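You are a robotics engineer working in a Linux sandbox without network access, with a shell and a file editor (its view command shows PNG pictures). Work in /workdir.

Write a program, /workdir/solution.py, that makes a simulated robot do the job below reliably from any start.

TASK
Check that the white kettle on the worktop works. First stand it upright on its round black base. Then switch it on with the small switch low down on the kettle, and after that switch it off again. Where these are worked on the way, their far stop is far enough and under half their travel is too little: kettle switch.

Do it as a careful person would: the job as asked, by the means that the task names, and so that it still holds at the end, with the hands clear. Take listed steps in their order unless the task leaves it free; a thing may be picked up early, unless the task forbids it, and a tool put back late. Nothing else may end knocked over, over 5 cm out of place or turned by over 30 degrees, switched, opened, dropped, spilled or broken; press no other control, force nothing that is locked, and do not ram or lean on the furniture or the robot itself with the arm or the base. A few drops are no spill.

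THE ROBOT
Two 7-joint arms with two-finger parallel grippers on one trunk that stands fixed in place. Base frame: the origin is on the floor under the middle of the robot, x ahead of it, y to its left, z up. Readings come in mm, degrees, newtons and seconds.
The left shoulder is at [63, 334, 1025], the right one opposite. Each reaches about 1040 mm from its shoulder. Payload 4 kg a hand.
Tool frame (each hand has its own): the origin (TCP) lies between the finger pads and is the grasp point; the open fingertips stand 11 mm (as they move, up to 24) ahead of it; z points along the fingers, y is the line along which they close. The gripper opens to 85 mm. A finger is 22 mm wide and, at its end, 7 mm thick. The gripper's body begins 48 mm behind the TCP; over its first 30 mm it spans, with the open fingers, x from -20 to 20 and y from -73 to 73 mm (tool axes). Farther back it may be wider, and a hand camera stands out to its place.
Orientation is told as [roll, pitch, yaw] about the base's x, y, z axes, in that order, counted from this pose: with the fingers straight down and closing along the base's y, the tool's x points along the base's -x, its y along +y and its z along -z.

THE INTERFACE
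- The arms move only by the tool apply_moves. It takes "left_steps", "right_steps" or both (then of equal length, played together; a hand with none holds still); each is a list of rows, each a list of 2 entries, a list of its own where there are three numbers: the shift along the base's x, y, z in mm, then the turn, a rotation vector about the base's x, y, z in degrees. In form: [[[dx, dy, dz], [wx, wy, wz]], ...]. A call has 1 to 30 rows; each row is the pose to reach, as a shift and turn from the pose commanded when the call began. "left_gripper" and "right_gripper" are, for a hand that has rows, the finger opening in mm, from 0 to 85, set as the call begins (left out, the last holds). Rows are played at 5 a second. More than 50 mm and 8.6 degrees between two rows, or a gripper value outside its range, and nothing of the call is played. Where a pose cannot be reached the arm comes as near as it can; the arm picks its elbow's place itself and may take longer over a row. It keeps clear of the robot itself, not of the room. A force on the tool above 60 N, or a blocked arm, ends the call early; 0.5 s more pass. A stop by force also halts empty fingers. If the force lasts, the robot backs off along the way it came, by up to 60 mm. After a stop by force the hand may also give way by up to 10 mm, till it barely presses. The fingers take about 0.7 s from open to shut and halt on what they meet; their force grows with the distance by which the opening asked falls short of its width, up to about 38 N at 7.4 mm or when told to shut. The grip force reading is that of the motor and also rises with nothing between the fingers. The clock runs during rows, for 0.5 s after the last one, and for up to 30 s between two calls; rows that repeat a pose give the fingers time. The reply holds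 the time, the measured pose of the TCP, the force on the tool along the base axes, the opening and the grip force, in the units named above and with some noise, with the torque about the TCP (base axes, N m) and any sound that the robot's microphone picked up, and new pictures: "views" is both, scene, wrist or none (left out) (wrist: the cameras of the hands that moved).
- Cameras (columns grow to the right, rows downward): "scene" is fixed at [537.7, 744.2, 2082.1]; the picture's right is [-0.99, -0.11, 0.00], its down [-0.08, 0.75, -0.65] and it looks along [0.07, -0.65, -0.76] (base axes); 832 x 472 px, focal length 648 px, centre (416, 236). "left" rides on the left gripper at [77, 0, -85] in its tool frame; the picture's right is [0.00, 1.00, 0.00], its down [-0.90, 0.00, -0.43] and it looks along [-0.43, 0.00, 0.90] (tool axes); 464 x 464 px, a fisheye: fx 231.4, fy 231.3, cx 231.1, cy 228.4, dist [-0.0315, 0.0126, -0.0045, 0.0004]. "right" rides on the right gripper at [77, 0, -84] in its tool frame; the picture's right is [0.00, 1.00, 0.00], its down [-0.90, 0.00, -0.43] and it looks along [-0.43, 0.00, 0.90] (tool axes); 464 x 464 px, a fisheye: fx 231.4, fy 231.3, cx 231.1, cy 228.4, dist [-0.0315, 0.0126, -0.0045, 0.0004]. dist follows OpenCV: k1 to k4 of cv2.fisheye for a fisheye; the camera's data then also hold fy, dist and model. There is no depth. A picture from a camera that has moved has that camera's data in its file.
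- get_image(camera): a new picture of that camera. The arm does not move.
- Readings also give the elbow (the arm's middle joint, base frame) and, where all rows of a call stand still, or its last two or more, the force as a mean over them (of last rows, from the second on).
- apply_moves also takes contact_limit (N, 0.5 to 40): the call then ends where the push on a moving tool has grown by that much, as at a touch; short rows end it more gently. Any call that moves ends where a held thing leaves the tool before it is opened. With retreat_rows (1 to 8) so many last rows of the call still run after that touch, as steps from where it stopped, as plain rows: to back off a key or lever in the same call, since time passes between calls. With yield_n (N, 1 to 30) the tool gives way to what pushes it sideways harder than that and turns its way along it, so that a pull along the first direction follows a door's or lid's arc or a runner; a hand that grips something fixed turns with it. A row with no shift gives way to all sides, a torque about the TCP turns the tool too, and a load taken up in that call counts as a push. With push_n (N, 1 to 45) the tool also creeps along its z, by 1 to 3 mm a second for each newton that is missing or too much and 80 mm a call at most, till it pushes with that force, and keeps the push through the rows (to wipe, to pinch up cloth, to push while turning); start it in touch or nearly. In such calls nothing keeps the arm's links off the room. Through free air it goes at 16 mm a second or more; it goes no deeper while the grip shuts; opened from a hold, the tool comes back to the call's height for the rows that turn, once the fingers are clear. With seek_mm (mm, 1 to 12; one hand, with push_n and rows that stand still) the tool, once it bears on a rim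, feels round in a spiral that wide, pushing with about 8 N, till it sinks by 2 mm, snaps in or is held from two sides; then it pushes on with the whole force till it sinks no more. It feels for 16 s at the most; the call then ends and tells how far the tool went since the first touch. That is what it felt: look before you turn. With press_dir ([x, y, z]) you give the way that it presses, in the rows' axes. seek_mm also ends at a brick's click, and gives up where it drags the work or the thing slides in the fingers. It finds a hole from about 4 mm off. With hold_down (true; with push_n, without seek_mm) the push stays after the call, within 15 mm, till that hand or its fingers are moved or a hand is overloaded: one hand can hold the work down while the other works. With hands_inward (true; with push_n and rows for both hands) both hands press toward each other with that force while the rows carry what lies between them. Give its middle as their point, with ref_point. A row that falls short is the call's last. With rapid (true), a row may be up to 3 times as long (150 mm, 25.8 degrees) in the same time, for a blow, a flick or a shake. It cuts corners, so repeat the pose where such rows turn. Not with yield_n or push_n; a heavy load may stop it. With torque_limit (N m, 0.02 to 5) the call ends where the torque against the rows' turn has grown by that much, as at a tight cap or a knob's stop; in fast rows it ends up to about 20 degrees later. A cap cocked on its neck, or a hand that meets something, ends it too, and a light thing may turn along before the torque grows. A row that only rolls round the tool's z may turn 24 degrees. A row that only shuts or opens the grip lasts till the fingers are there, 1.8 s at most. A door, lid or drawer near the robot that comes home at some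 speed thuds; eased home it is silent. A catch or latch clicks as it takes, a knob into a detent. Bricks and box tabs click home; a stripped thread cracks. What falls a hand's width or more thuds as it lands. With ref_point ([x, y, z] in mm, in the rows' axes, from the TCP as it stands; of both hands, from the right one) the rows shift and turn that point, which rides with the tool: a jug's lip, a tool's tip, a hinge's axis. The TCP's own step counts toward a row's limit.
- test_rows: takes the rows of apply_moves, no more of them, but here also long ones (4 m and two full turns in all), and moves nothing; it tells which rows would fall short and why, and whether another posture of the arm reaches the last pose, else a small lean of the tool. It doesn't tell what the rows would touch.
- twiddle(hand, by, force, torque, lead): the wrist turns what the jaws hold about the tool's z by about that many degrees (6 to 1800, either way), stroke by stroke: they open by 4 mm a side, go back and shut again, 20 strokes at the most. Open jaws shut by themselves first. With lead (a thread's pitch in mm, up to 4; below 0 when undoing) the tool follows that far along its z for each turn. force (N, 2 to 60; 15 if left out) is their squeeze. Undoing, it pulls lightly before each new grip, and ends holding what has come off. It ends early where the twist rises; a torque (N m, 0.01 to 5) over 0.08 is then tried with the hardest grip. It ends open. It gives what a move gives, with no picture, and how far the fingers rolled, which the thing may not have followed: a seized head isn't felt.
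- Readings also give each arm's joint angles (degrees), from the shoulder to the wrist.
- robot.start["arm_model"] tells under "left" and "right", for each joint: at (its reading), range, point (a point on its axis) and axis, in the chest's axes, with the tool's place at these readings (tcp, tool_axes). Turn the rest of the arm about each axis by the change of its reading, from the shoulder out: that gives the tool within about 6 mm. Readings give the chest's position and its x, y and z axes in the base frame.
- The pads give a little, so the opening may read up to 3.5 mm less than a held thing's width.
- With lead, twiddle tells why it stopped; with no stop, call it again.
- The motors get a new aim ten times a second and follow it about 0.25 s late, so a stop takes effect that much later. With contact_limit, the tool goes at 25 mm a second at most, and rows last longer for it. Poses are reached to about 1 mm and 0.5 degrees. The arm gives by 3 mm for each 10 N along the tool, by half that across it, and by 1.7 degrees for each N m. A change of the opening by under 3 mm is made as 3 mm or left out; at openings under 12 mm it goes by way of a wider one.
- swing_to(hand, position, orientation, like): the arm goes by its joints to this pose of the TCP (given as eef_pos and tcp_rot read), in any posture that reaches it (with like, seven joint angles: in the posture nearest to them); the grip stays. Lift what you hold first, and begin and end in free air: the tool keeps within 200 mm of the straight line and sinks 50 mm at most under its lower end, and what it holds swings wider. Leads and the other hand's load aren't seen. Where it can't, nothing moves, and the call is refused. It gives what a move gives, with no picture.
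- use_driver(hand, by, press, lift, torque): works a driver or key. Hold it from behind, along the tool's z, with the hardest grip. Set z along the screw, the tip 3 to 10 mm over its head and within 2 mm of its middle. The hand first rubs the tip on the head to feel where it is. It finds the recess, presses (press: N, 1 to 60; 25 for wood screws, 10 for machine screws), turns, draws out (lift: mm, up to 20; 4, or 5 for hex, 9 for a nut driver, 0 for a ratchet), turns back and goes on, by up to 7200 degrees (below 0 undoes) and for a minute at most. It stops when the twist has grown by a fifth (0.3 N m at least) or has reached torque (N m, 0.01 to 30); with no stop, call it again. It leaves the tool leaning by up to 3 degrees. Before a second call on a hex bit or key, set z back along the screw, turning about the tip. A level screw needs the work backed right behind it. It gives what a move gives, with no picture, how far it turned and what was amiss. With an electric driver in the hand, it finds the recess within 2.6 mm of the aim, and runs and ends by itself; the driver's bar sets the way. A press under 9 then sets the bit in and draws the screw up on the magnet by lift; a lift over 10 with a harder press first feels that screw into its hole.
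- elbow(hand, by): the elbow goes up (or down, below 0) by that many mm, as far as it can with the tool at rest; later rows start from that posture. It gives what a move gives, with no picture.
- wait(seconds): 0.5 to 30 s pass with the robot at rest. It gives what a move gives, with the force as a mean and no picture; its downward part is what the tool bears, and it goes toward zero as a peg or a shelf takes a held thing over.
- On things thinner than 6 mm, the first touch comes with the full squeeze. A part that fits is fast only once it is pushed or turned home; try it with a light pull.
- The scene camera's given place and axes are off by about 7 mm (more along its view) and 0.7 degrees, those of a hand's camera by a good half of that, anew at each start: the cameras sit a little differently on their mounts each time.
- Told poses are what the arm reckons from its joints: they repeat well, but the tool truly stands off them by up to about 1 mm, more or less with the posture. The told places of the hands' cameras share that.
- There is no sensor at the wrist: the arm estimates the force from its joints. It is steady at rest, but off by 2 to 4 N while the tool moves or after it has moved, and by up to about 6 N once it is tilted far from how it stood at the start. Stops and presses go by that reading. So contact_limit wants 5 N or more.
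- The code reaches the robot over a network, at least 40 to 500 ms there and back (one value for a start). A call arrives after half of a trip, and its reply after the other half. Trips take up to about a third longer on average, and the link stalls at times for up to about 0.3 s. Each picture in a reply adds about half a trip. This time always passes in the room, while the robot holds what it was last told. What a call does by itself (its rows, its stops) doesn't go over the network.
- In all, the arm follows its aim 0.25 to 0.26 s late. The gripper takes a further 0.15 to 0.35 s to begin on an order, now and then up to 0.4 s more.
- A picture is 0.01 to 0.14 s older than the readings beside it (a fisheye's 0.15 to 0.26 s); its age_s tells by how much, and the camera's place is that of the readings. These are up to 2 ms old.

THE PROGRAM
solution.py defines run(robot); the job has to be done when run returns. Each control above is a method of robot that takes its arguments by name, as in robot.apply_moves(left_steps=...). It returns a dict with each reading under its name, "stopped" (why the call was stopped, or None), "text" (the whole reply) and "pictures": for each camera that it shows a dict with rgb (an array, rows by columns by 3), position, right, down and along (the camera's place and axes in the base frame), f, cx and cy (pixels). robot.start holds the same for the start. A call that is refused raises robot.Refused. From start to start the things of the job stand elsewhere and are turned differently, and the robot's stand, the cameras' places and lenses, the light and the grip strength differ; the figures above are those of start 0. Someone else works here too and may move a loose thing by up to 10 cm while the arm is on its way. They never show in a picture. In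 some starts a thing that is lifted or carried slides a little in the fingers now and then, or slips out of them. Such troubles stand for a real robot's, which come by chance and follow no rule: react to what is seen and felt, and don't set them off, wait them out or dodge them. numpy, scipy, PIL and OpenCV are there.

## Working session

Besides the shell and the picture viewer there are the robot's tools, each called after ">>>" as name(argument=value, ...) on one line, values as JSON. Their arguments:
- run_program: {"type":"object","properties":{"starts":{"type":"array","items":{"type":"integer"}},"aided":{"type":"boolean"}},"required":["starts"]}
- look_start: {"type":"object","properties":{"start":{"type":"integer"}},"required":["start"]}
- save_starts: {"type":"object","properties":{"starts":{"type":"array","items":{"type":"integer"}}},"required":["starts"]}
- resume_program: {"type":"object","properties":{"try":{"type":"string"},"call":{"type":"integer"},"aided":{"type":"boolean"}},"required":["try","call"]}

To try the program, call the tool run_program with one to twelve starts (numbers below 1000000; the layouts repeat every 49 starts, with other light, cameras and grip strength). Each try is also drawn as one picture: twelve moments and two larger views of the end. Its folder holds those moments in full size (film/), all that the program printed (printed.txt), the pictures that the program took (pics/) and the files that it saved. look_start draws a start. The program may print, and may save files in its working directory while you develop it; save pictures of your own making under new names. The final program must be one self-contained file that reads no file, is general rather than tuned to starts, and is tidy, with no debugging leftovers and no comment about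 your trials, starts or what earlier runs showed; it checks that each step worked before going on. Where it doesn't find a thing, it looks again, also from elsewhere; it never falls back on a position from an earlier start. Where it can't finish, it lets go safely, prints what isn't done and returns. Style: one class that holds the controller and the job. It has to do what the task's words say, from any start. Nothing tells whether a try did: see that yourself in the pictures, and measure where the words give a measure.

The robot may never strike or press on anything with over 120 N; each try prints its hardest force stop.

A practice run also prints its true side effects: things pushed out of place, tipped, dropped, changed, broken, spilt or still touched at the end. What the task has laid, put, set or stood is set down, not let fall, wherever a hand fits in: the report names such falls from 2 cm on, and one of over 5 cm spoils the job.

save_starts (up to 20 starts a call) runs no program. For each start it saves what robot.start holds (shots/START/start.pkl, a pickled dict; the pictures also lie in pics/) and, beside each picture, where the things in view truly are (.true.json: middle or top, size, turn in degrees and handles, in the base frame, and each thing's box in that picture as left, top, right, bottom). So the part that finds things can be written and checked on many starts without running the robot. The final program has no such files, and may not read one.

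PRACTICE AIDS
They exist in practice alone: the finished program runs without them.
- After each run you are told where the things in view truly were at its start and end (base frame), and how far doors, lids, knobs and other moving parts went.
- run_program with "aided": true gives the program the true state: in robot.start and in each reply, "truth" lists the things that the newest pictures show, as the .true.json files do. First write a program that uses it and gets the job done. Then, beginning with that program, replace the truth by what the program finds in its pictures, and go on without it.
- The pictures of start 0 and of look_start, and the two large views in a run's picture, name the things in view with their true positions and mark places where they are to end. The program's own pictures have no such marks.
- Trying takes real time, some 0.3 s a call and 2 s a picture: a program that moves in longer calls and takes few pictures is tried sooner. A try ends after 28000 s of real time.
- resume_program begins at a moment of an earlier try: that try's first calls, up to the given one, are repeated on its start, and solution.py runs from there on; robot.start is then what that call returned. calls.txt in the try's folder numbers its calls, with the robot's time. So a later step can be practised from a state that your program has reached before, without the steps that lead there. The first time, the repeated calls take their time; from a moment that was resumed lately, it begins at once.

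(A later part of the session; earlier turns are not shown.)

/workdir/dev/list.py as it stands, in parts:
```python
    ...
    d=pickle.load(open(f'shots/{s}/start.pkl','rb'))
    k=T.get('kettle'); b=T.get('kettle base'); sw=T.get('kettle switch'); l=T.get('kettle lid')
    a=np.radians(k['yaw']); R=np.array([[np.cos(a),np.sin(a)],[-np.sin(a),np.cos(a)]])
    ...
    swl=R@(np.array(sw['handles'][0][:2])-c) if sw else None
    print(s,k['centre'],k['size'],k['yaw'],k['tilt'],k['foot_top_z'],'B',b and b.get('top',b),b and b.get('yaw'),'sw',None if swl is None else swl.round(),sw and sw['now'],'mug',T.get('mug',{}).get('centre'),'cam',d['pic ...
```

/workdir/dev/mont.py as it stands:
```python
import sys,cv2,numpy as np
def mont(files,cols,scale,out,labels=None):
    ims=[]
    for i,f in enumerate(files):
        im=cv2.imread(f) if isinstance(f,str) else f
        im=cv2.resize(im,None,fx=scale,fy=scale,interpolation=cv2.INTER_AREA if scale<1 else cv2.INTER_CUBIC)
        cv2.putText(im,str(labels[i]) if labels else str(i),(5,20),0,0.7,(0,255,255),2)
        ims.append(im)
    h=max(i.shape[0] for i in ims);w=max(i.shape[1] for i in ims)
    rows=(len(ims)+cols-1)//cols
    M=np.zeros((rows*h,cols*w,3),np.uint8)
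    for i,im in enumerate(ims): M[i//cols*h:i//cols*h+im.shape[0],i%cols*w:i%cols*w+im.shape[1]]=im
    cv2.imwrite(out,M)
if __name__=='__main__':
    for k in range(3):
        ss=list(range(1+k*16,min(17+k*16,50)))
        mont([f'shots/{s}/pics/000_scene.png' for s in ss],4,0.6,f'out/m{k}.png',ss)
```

View /workdir/out/m0.png

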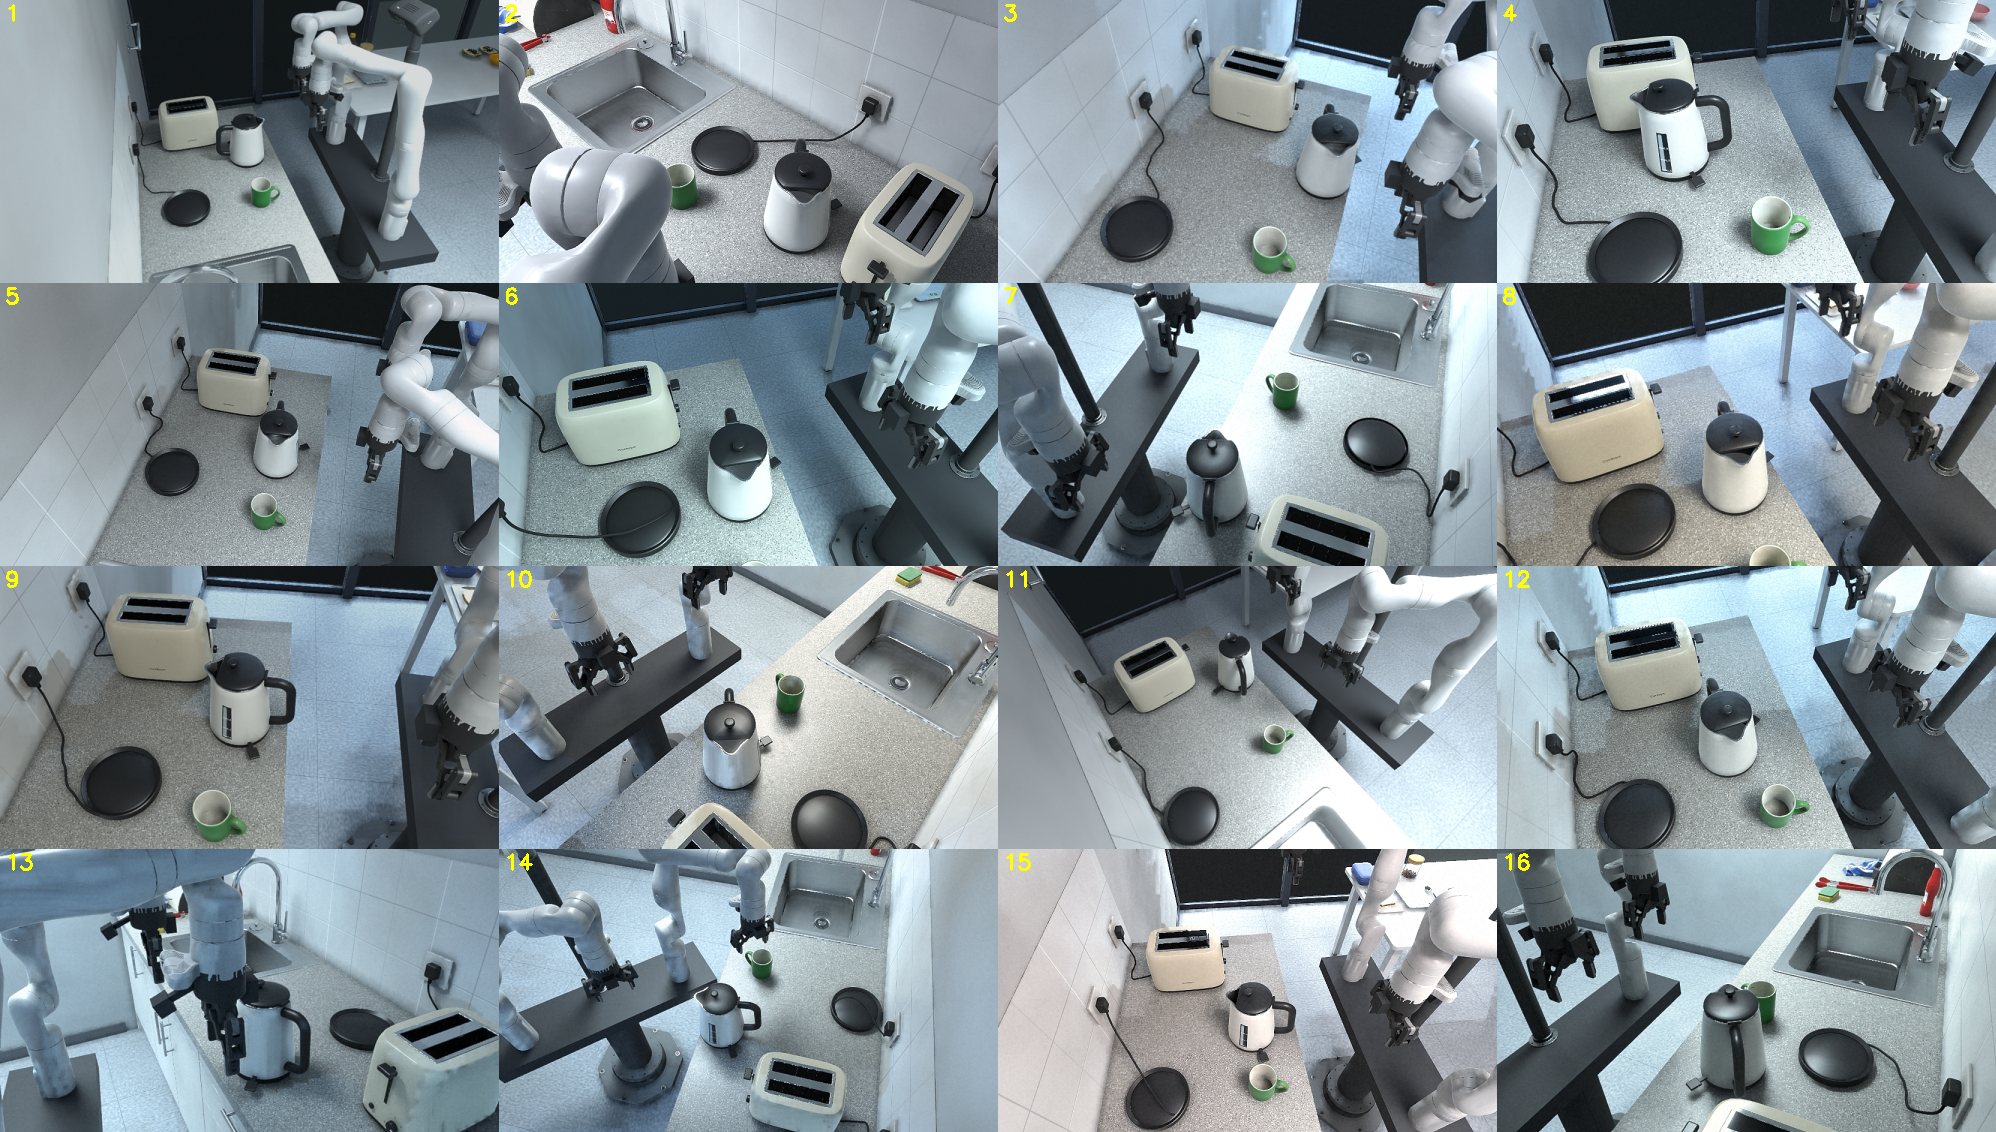

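View /workdir/out/m1.png

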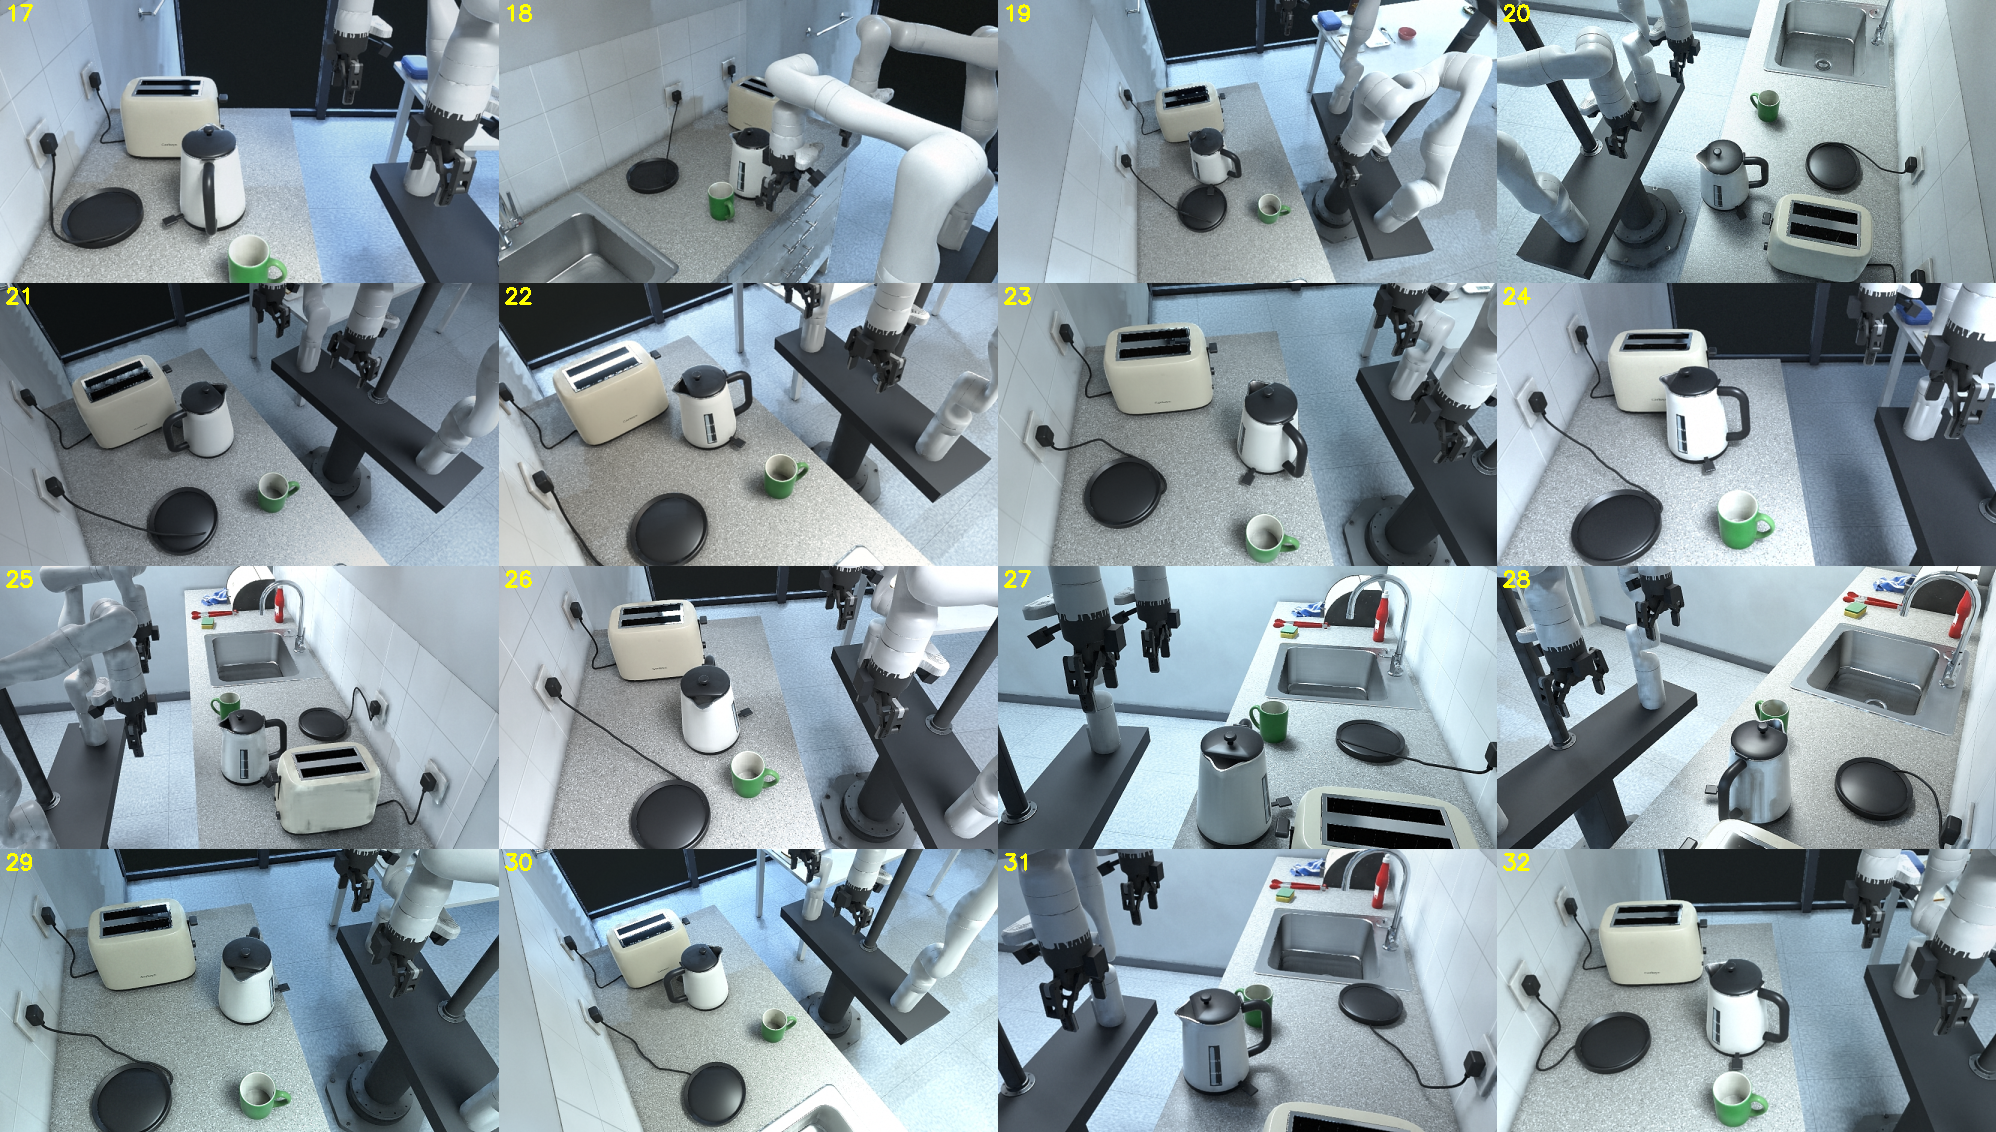

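View /workdir/out/m2.png

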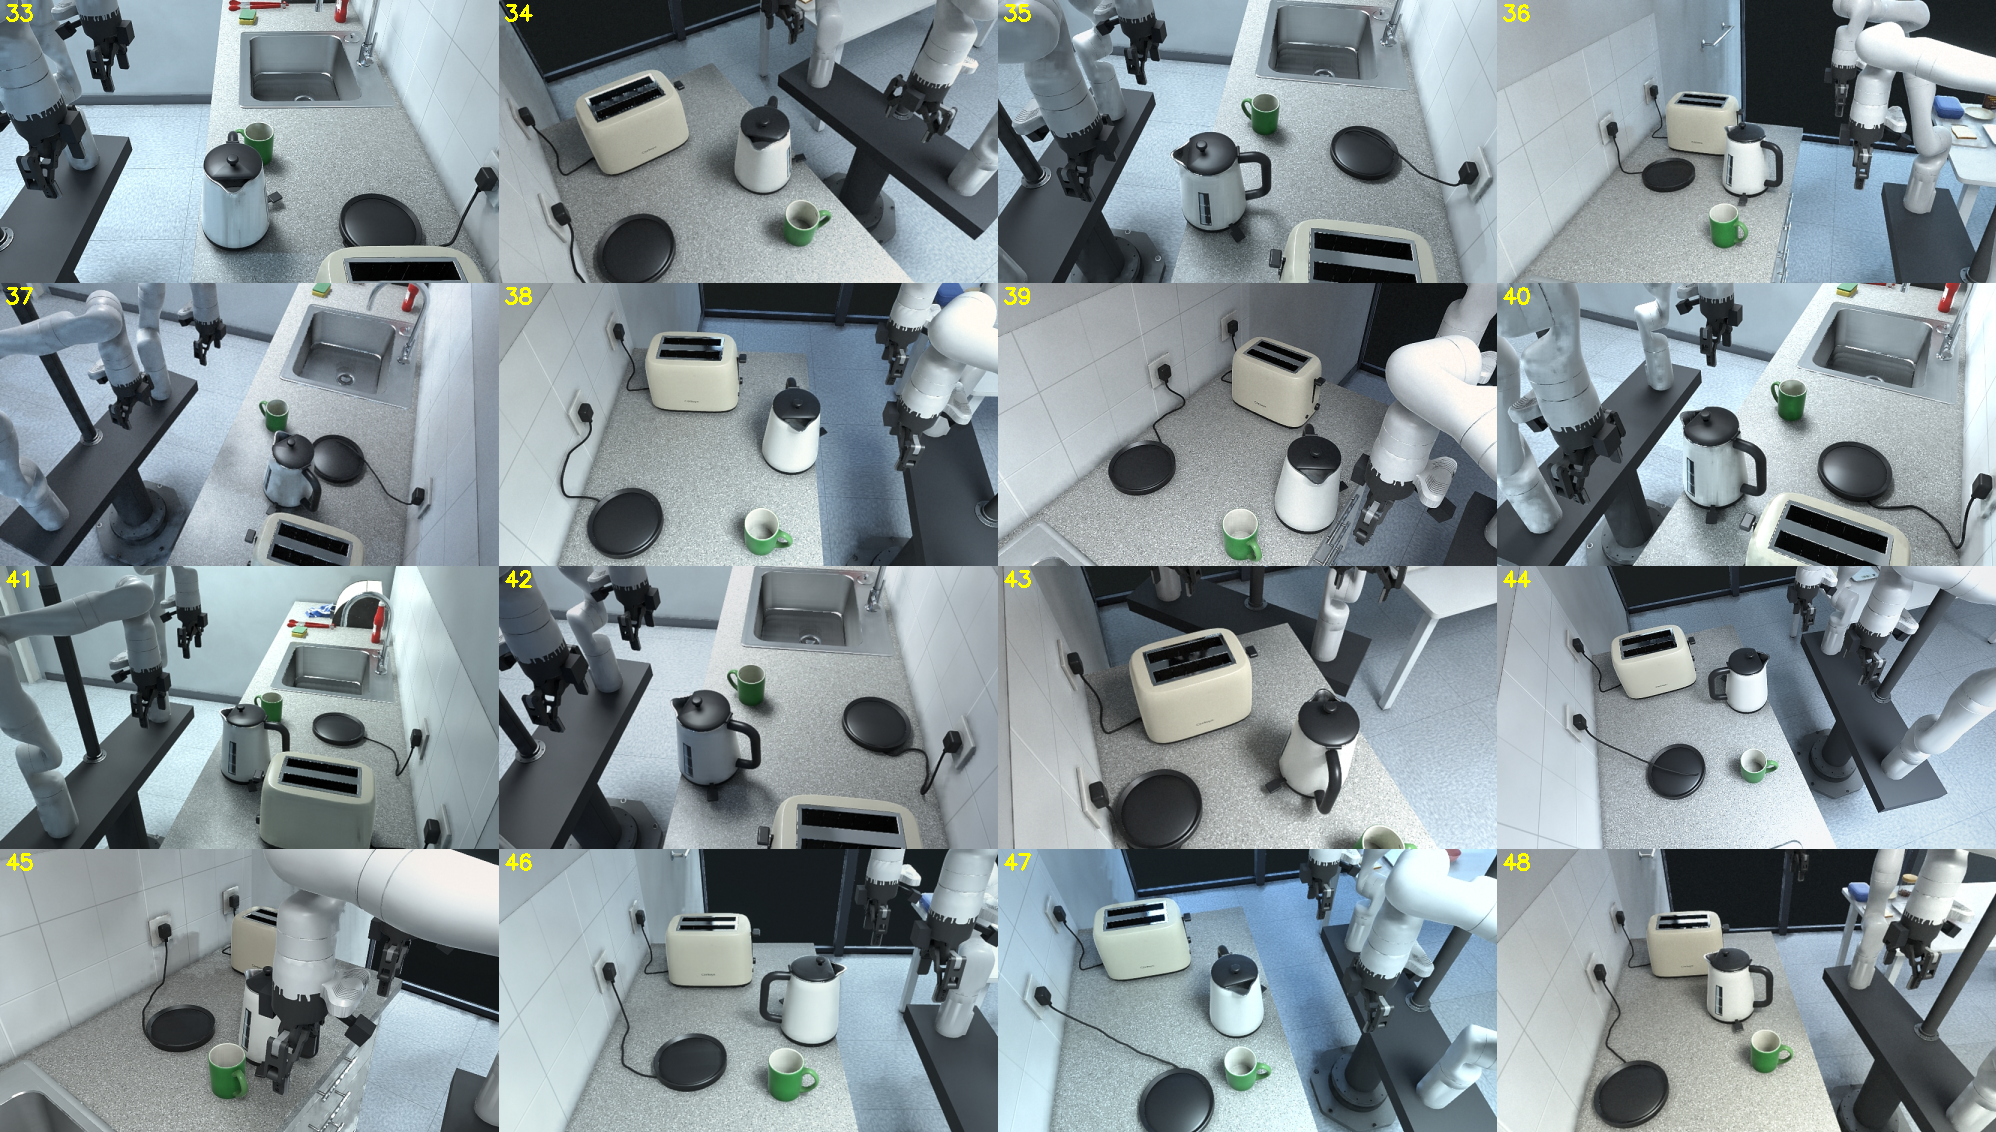

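```bash
cd /workdir; cat > dev/common.py <<'E'
import json,pickle,numpy as np,os,cv2,sys
sys.path.insert(0,'/workdir/dev')
from mont import mont
def load(s):
    d=pickle.load(open(f'/workdir/shots/{s}/start.pkl','rb'))
    T={}
    for c in ('left','right','scene'):
        for t in json.load(open(f'/workdir/shots/{s}/pics/000_{c}.true.json'))['things']:
            n=t['name']
            if n=='kettle base' and 'top' not in t: n='base body'
            T[n]=t
    return d,T
def proj(c,P):
    P=np.asarray(P,float)-np.array(c['position'])
    x=P@np.array(c['right']);y=P@np.array(c['down']);z=P@np.array(c['along'])
    if c.get('model')=='fisheye':
        r=np.hypot(x,y)+1e-9;t=np.arctan2(r,z);k=c['dist']
        td=t*(1+k[0]*t**2+k[1]*t**4+k[2]*t**6+k[3]*t**8)
        return np.stack([c['cx']+c['f']*td*x/r,c['cy']+c['fy']*td*y/r],-1)
    return np.stack([c['cx']+c['f']*x/z,c['cy']+c['f']*y/z],-1)
def crop(c,P,half_mm,size=240):
    uv=proj(c,P); d=np.linalg.norm(np.array(P)-c['position']); h=half_mm*c['f']/d
    s=size/(2*h)
    M=np.array([[s,0,size/2-s*uv[0]],[0,s,size/2-s*uv[1]]])
    return cv2.warpAffine(c['rgb'][...,::-1].copy(),M,(size,size),flags=cv2.INTER_CUBIC)
E
cat > dev/z.py <<'E'
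from common import *
ims=[];ks=[]
for s in range(0,60):
    d,T=load(s); c=d['pictures']['scene']
    im=crop(c,T['kettle base']['top'],140,200)
    im=(255*(im/255.)**0.6).astype(np.uint8)
    ims.append(im)
mont(ims,10,1,'out/bases.png')
ims=[]
ss=[4,9,24,27,31,35,42,43,46,17,33,40]
for s in ss:
    d,T=load(s); c=d['pictures']['scene']
    im=crop(c,T['kettle']['centre'],160,480)
    im=(255*(im/255.)**0.7).astype(np.uint8)
    ims.append(im)
mont(ims,4,1,'out/kettles.png',ss)
E
python3 dev/z.py
```

```text
(no output)
```

View /workdir/out/bases.png

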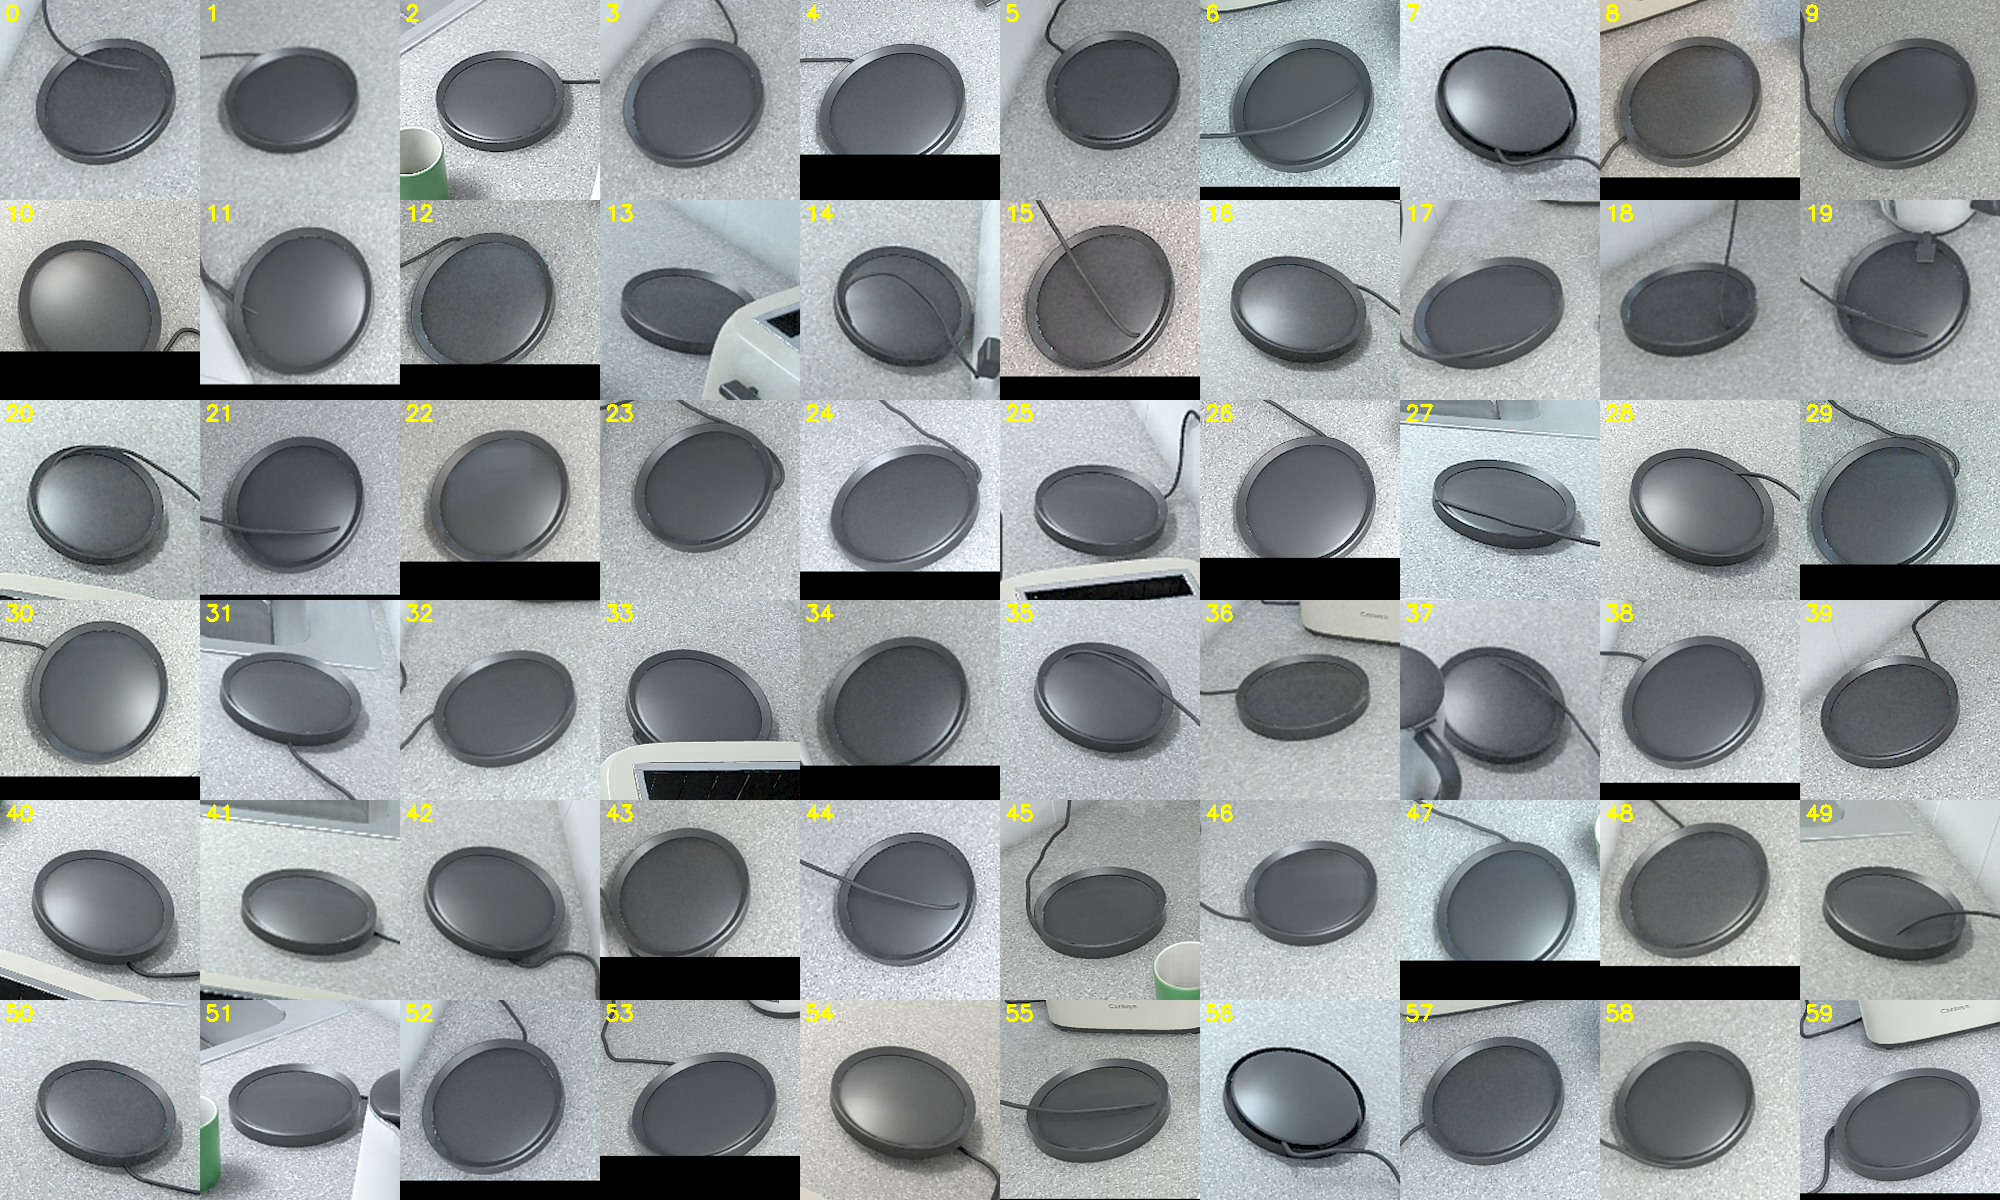

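View /workdir/out/kettles.png

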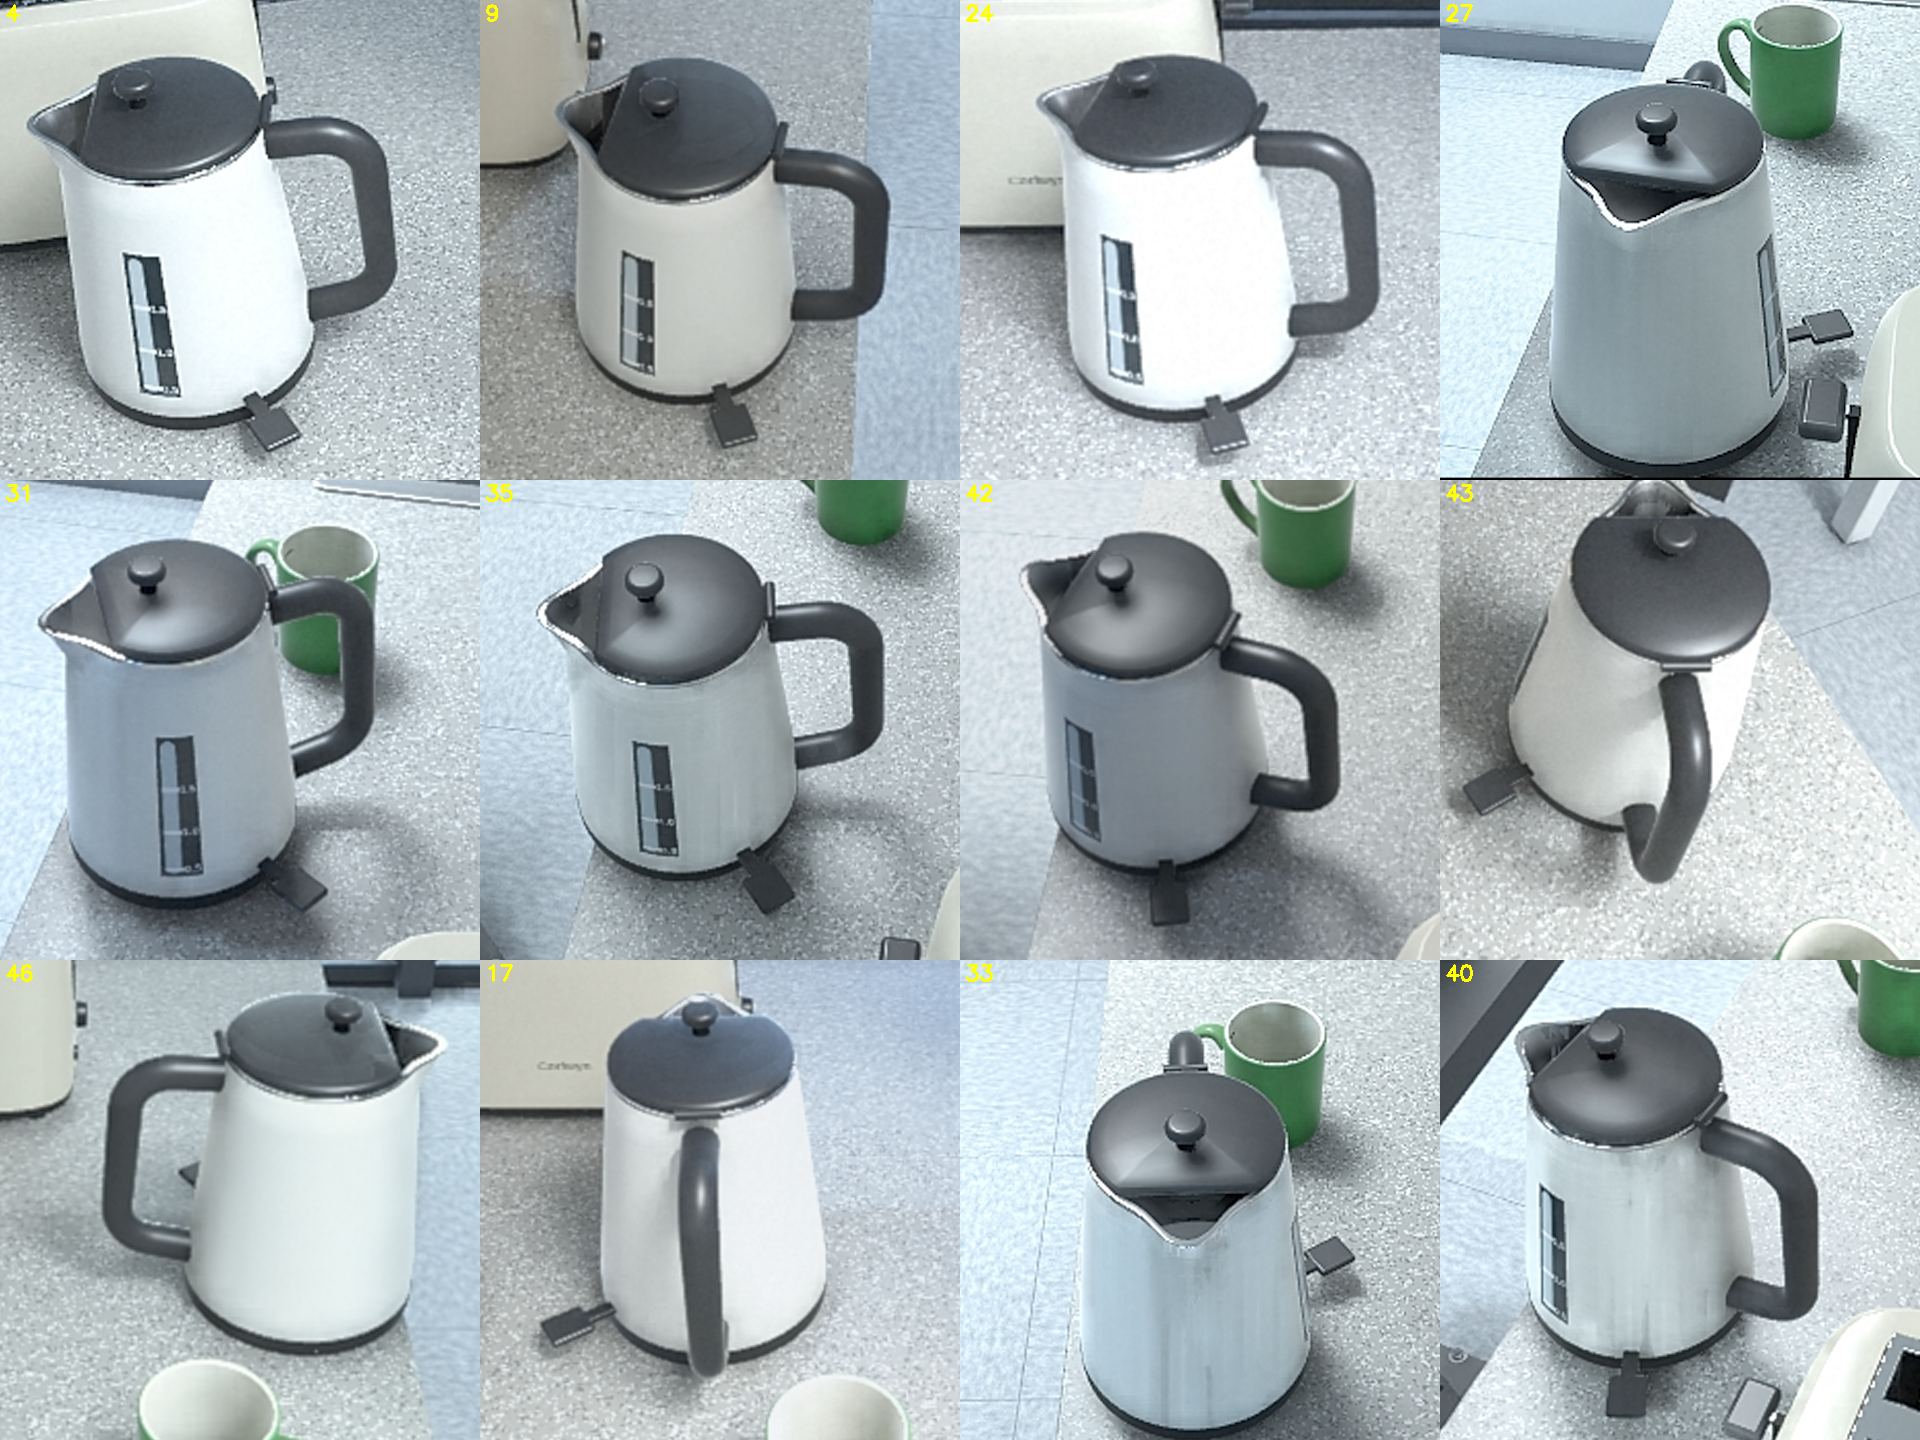

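```bash
cd /workdir; cat > dev/lib.py <<'E'
import numpy as np, pickle, cv2
from scipy.spatial.transform import Rotation as Rot
R0=np.diag([-1.,1,-1])
def rpy2R(r): return Rot.from_euler('xyz',r,degrees=True).as_matrix()@R0
def R2rpy(R): return Rot.from_matrix(R@R0.T).as_euler('xyz',degrees=True)
def unit(v): v=np.asarray(v,float); return v/np.linalg.norm(v)
def hd(a): a=np.radians(a); return np.array([np.cos(a),np.sin(a),0])
Z=np.array([0,0,1.])
def aim(az,pitch,roll=0):
    z=hd(az)*np.cos(np.radians(pitch))-Z*np.sin(np.radians(pitch))
    x=hd(az)*np.sin(np.radians(pitch))+Z*np.cos(np.radians(pitch))
    R=np.stack([x,np.cross(z,x),z],1)
    return R@Rot.from_euler('z',roll,degrees=True).as_matrix()
class B:
    def __init__(s,robot):
        s.r=robot; s.last=robot.start; s.truth={}; s.upd(robot.start); s.n=0
        s.cmd={h:s.pose(h) for h in('left','right')}
        s.shots=[]
    def upd(s,o):
        s.last=o
        t=o.get('truth')
        if t:
            if isinstance(t,dict): t=t.get('things',t)
            for x in t:
                n=x['name']
                if n=='kettle base' and 'top' not in x: n='base body'
                s.truth[n]=x
        return o
    def pose(s,h): return np.array(s.last[h+'_eef_pos']),rpy2R(s.last[h+'_tcp_rot'])
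    def rep(s,h,tag=''):
        o=s.last
        print(tag,'t',o['time'],h,o[h+'_eef_pos'],o[h+'_tcp_rot'],'F',o[h+'_wrist_force'],'M',o[h+'_moment'],'gap',o[h+'_finger_gap'],o[h+'_grasp_force'],'q',o[h+'_joint angles'],'stop',o['stopped'])
        extra=[l for l in o['text'].split('\n') if not l.startswith(('left_','right_','time','chest'))]
        if extra: print('    ',[e[:200] for e in extra])
    def move(s,h,p=None,R=None,grip=None,step=30,ang=6,hold=0,**kw):
        p0,Rc=s.cmd[h]
        p=p0 if p is None else np.array(p,float); R=Rc if R is None else R
        w=Rot.from_matrix(R@Rc.T).as_rotvec(degrees=True); d=p-p0
        n=int(max(1,np.ceil(np.linalg.norm(d)/step),np.ceil(np.linalg.norm(w)/ang)))
        n=min(n,30-hold)
        rows=[[list(d*(i+1)/n),list(w*(i+1)/n)] for i in range(n)]
        rows+=[rows[-1]]*hold
        a={h+'_steps':rows}
        if grip is not None: a[h+'_gripper']=grip
        o=s.upd(s.r.apply_moves(**a,**kw))
        s.cmd[h]=(p,R) if not o['stopped'] else s.pose(h)
        return o
    def swing(s,h,p,R,like=None):
        kw={} if like is None else {'like':list(map(float,like))}
        o=s.upd(s.r.swing_to(hand=h,position=list(map(float,p)),orientation=list(map(float,R2rpy(R))),**kw))
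        s.cmd[h]=(np.array(p,float),R) if not o['stopped'] else s.pose(h)
        return o
    def pic(s,c):
        o=s.r.get_image(camera=c); s.upd({**s.last,**o})
        s.shots.append((c,o['pictures'][c],dict(s.truth),{k:v for k,v in s.last.items() if k not in('pictures','truth')}))
        return o['pictures'][c]
    def save(s,f='shots.pkl'): pickle.dump(s.shots,open(f,'wb'))
    def kettle(s):
        k=s.truth['kettle']; return np.array(k['centre'])-31*hd(k['yaw'])-98*Z,k['yaw']
    def tr(s):
        k=s.truth['kettle']; print('   K',k['centre'],k['yaw'],k['tilt'],k['foot_top_z'],'SW',s.truth.get('kettle switch',{}).get('now'),'lid',s.truth.get('kettle lid',{}).get('now'),'B',s.truth.get('kettle base',{}).get('top'))
E
cat > dev/exp1.py <<'E'
def run(robot):
    b=B(robot)
    print(robot.start.get('truth'))
    print([m for m in dir(robot) if not m.startswith('_')])
    K,yaw=b.kettle(); print(K,yaw)
    # left: look from the side
    b.swing('left',K+hd(110)*230+Z*260,aim(-70,45)); b.rep('left'); b.pic('left')
    R=aim(yaw+180,20)
    g=K+hd(yaw)*126+Z*120
    b.swing('right',g-R[:,2]*90+Z*60,R); b.rep('right'); b.pic('right')
    b.move('right',g-R[:,2]*70); b.rep('right'); b.pic('right')
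    b.move('right',g,contact_limit=8); b.rep('right'); b.pic('right')
    b.move('right',grip=0,hold=6); b.rep('right','grip'); b.pic('right'); b.pic('scene'); b.tr()
    for i in range(6):
        b.move('right',b.cmd['right'][0]+Z*6,hold=3); b.rep('right','lift'); b.pic('left'); b.tr()
    b.upd(robot.wait(seconds=5)); b.rep('right','wait'); b.pic('scene'); b.tr(); b.pic('right')
    b.save()
E
cat dev/lib.py dev/exp1.py > solution.py
```

```text
(no output)
```

>>> run_program(starts=[9], aided=true)

```text
start 9: the program ran to its end; ended at 42 s after 26 calls; force stops 0; side effects: kettle is still touched; picture: runs/004_start9/film.png
truly, at the start (base frame, mm): kettle middle [622.0, -32.0, 1008.0], turned 177.0 degrees; kettle base top [894.0, 185.0, 927.0], turned -78.0 degrees; kettle switch middle [604.0, 66.0, 932.0], turned to -0.0 degrees (shut 0.0, open 14.0); mug middle [642.0, 253.0, 957.0], turned 164.0 degrees; kettle lid middle [650.0, -34.0, 1109.0], turned to -0.0 degrees (shut 0.0, open 82.0)
truly, at the end (base frame, mm): kettle middle [617.0, -33.0, 1026.0], turned 177.0 degrees; kettle base top [894.0, 185.0, 927.0], turned -78.0 degrees; kettle switch middle [584.0, 66.0, 957.0], turned to -0.0 degrees (shut 0.0, open 14.0); kettle lid middle [663.0, -36.0, 1120.0], turned to -0.0 degrees (shut 0.0, open 82.0); mug middle [642.0, 253.0, 957.0], turned 164.0 degrees; toaster cancel button middle [769.0, -199.0, 948.0], slid to -0.0 (shut 0.0, open 2.0); toaster browning dial middle [769.0, -259.0, 948.0], turned to 100.0 degrees (shut 0.0, open 250.0); top pantry unit drawer middle [776.0, -35.0, 777.0], slid to 0.0 (shut 0.0, open 475.0); toaster lever middle [876.0, -222.0, 1036.0], slid to -0.0 (shut 0.0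, open 76.0); kettle base middle [894.0, 185.0, 921.0], turned 12.0 degrees; toaster middle [907.0, -219.0, 1005.0], turned -86.0 degrees
truly, parts that move: kettle switch turns from 0 (shut) to 14 (open) degrees: -0 at the start, -0 to -0 on the way, -0 at the end; kettle lid turns from 0 (shut) to 82 (open) degrees: -0 at the start, -0 to -0 on the way, -0 at the end; toaster browning dial turns from 0 (shut) to 250 (open) degrees: 100 at the start, 100 to 100 on the way, 100 at the end; top pantry unit drawer slides from 0 (shut) to 475 (open) mm: 0 at the start, 0 to 0 on the way, 0 at the end; toaster lever slides from 0 (shut) to 76 (open) mm: -0 at the start, -0 to -0 on the way, -0 at the end; toaster cancel button slides from 0 (shut) to 2 (open) mm: -0 at the start, -0 to -0 on the way, -0 at the end
9.7, -146.6] stop None
     ["right joints allow a turn about the tool's z of: [30.0, -320.0]"]
   K [622.0, -33.0, 1008.0] 178.0 0 [910.0, 1106.0] SW 0.0 lid -0.0 B [894.0, 185.0, 927.0]
lift t 22.9 right [527.8, -27.4, 1033.5] [0.5, 69.4, 177.3] F [3.1, -0.4, -10.6] M [-0.11, 0.23, -0.06] gap 22.7 43.2 q [75.7, 27.0, 20.1, 119.5, 97.8, 49.4, -144.7] stop None
     ["right joints allow a turn about the tool's z of: [30.0, -320.0]"]
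   K [623.0, -33.0, 1010.0] 177.0 1 [910.0, 1110.0] SW 0.0 lid -0.0 B [894.0, 185.0, 927.0]
lift t 25.1 right [526.9, -26.8, 1041.9] [-0.3, 69.8, 176.6] F [2.4, -0.9, -10.2] M [0.04, 0.15, 0.12] gap 22.7 42.9 q [75.9, 26.1, 20.1, 119.3, 97.3, 49.8, -143.8] stop None
     ["right joints allow a turn about the tool's z of: [30.0, -320.0]"]
   K [621.0, -33.0, 1014.0] 177.0 3 [909.0, 1119.0] SW 0.0 lid -0.0 B [894.0, 185.0, 927.0]
lift t 27.3 right [527.7, -27.3, 1047.0] [-0.1, 69.9, 176.7] F [3.9, -2.2, -10.6] M [0.04, 0.21, 0.23] gap 22.7 42.5 q [75.9, 25.5, 20.1, 119.0, 96.8, 49.9, -142.6] stop None
     ["right joints allow a turn about the tool's z of: [30.0, -320.0]"]
   K [621.0, -33.0, 1017.0] 177.0 5 [909.0, 1124.0] SW 0.0 lid -0.0 B [894.0, 185.0, 927.0]
lift t 29.5 right [526.7, -27.3, 1054.0] [-0.3, 70.0, 176.6] F [2.2, 0.0, -8.8] M [-0.06, 0.2, -0.02] gap 22.7 42.4 q [76.0, 24.7, 20.1, 118.8, 96.1, 50.1, -141.3] stop None
     ["right joints allow a turn about the tool's z of: [30.0, -310.0]"]
   K [619.0, -33.0, 1020.0] 177.0 7 [909.0, 1131.0] SW -0.0 lid -0.0 B [894.0, 185.0, 927.0]
lift t 31.7 right [527.6, -27.3, 1059.0] [-0.1, 69.8, 176.7] F [3.9, -0.5, -9.9] M [-0.09, 0.32, 0.07] gap 22.7 42.7 q [75.9, 23.9, 20.0, 118.2, 95.2, 49.9, -139.5] stop None
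     ["right joints allow a turn about the tool's z of: [30.0, -310.0]"]
   K [619.0, -33.0, 1023.0] 177.0 9 [909.0, 1136.0] SW -0.0 lid -0.0 B [894.0, 185.0, 927.0]
lift t 33.9 right [526.9, -27.5, 1065.8] [-0.4, 70.1, 176.5] F [2.6, 0.5, -7.5] M [-0.11, 0.3, -0.04] gap 22.7 42.7 q [76.1, 23.2, 20.0, 118.0, 94.8, 50.2, -138.5] stop None
     ["right joints allow a turn about the tool's z of: [30.0, -310.0]"]
   K [617.0, -33.0, 1026.0] 177.0 11 [909.0, 1143.0] SW -0.0 lid -0.0 B [894.0, 185.0, 927.0]
wait t 40.4 right [526.8, -27.6, 1065.8] [-0.4, 70.1, 176.5] F [2.4, 0.6, -7.2] M [-0.11, 0.29, -0.04] gap 22.7 42.9 q [76.1, 23.2, 20.0, 118.1, 94.9, 50.3, -138.6] stop None
   K [617.0, -33.0, 1026.0] 177.0 11 [909.0, 1143.0] SW -0.0 lid -0.0 B [894.0, 185.0, 927.0]
```

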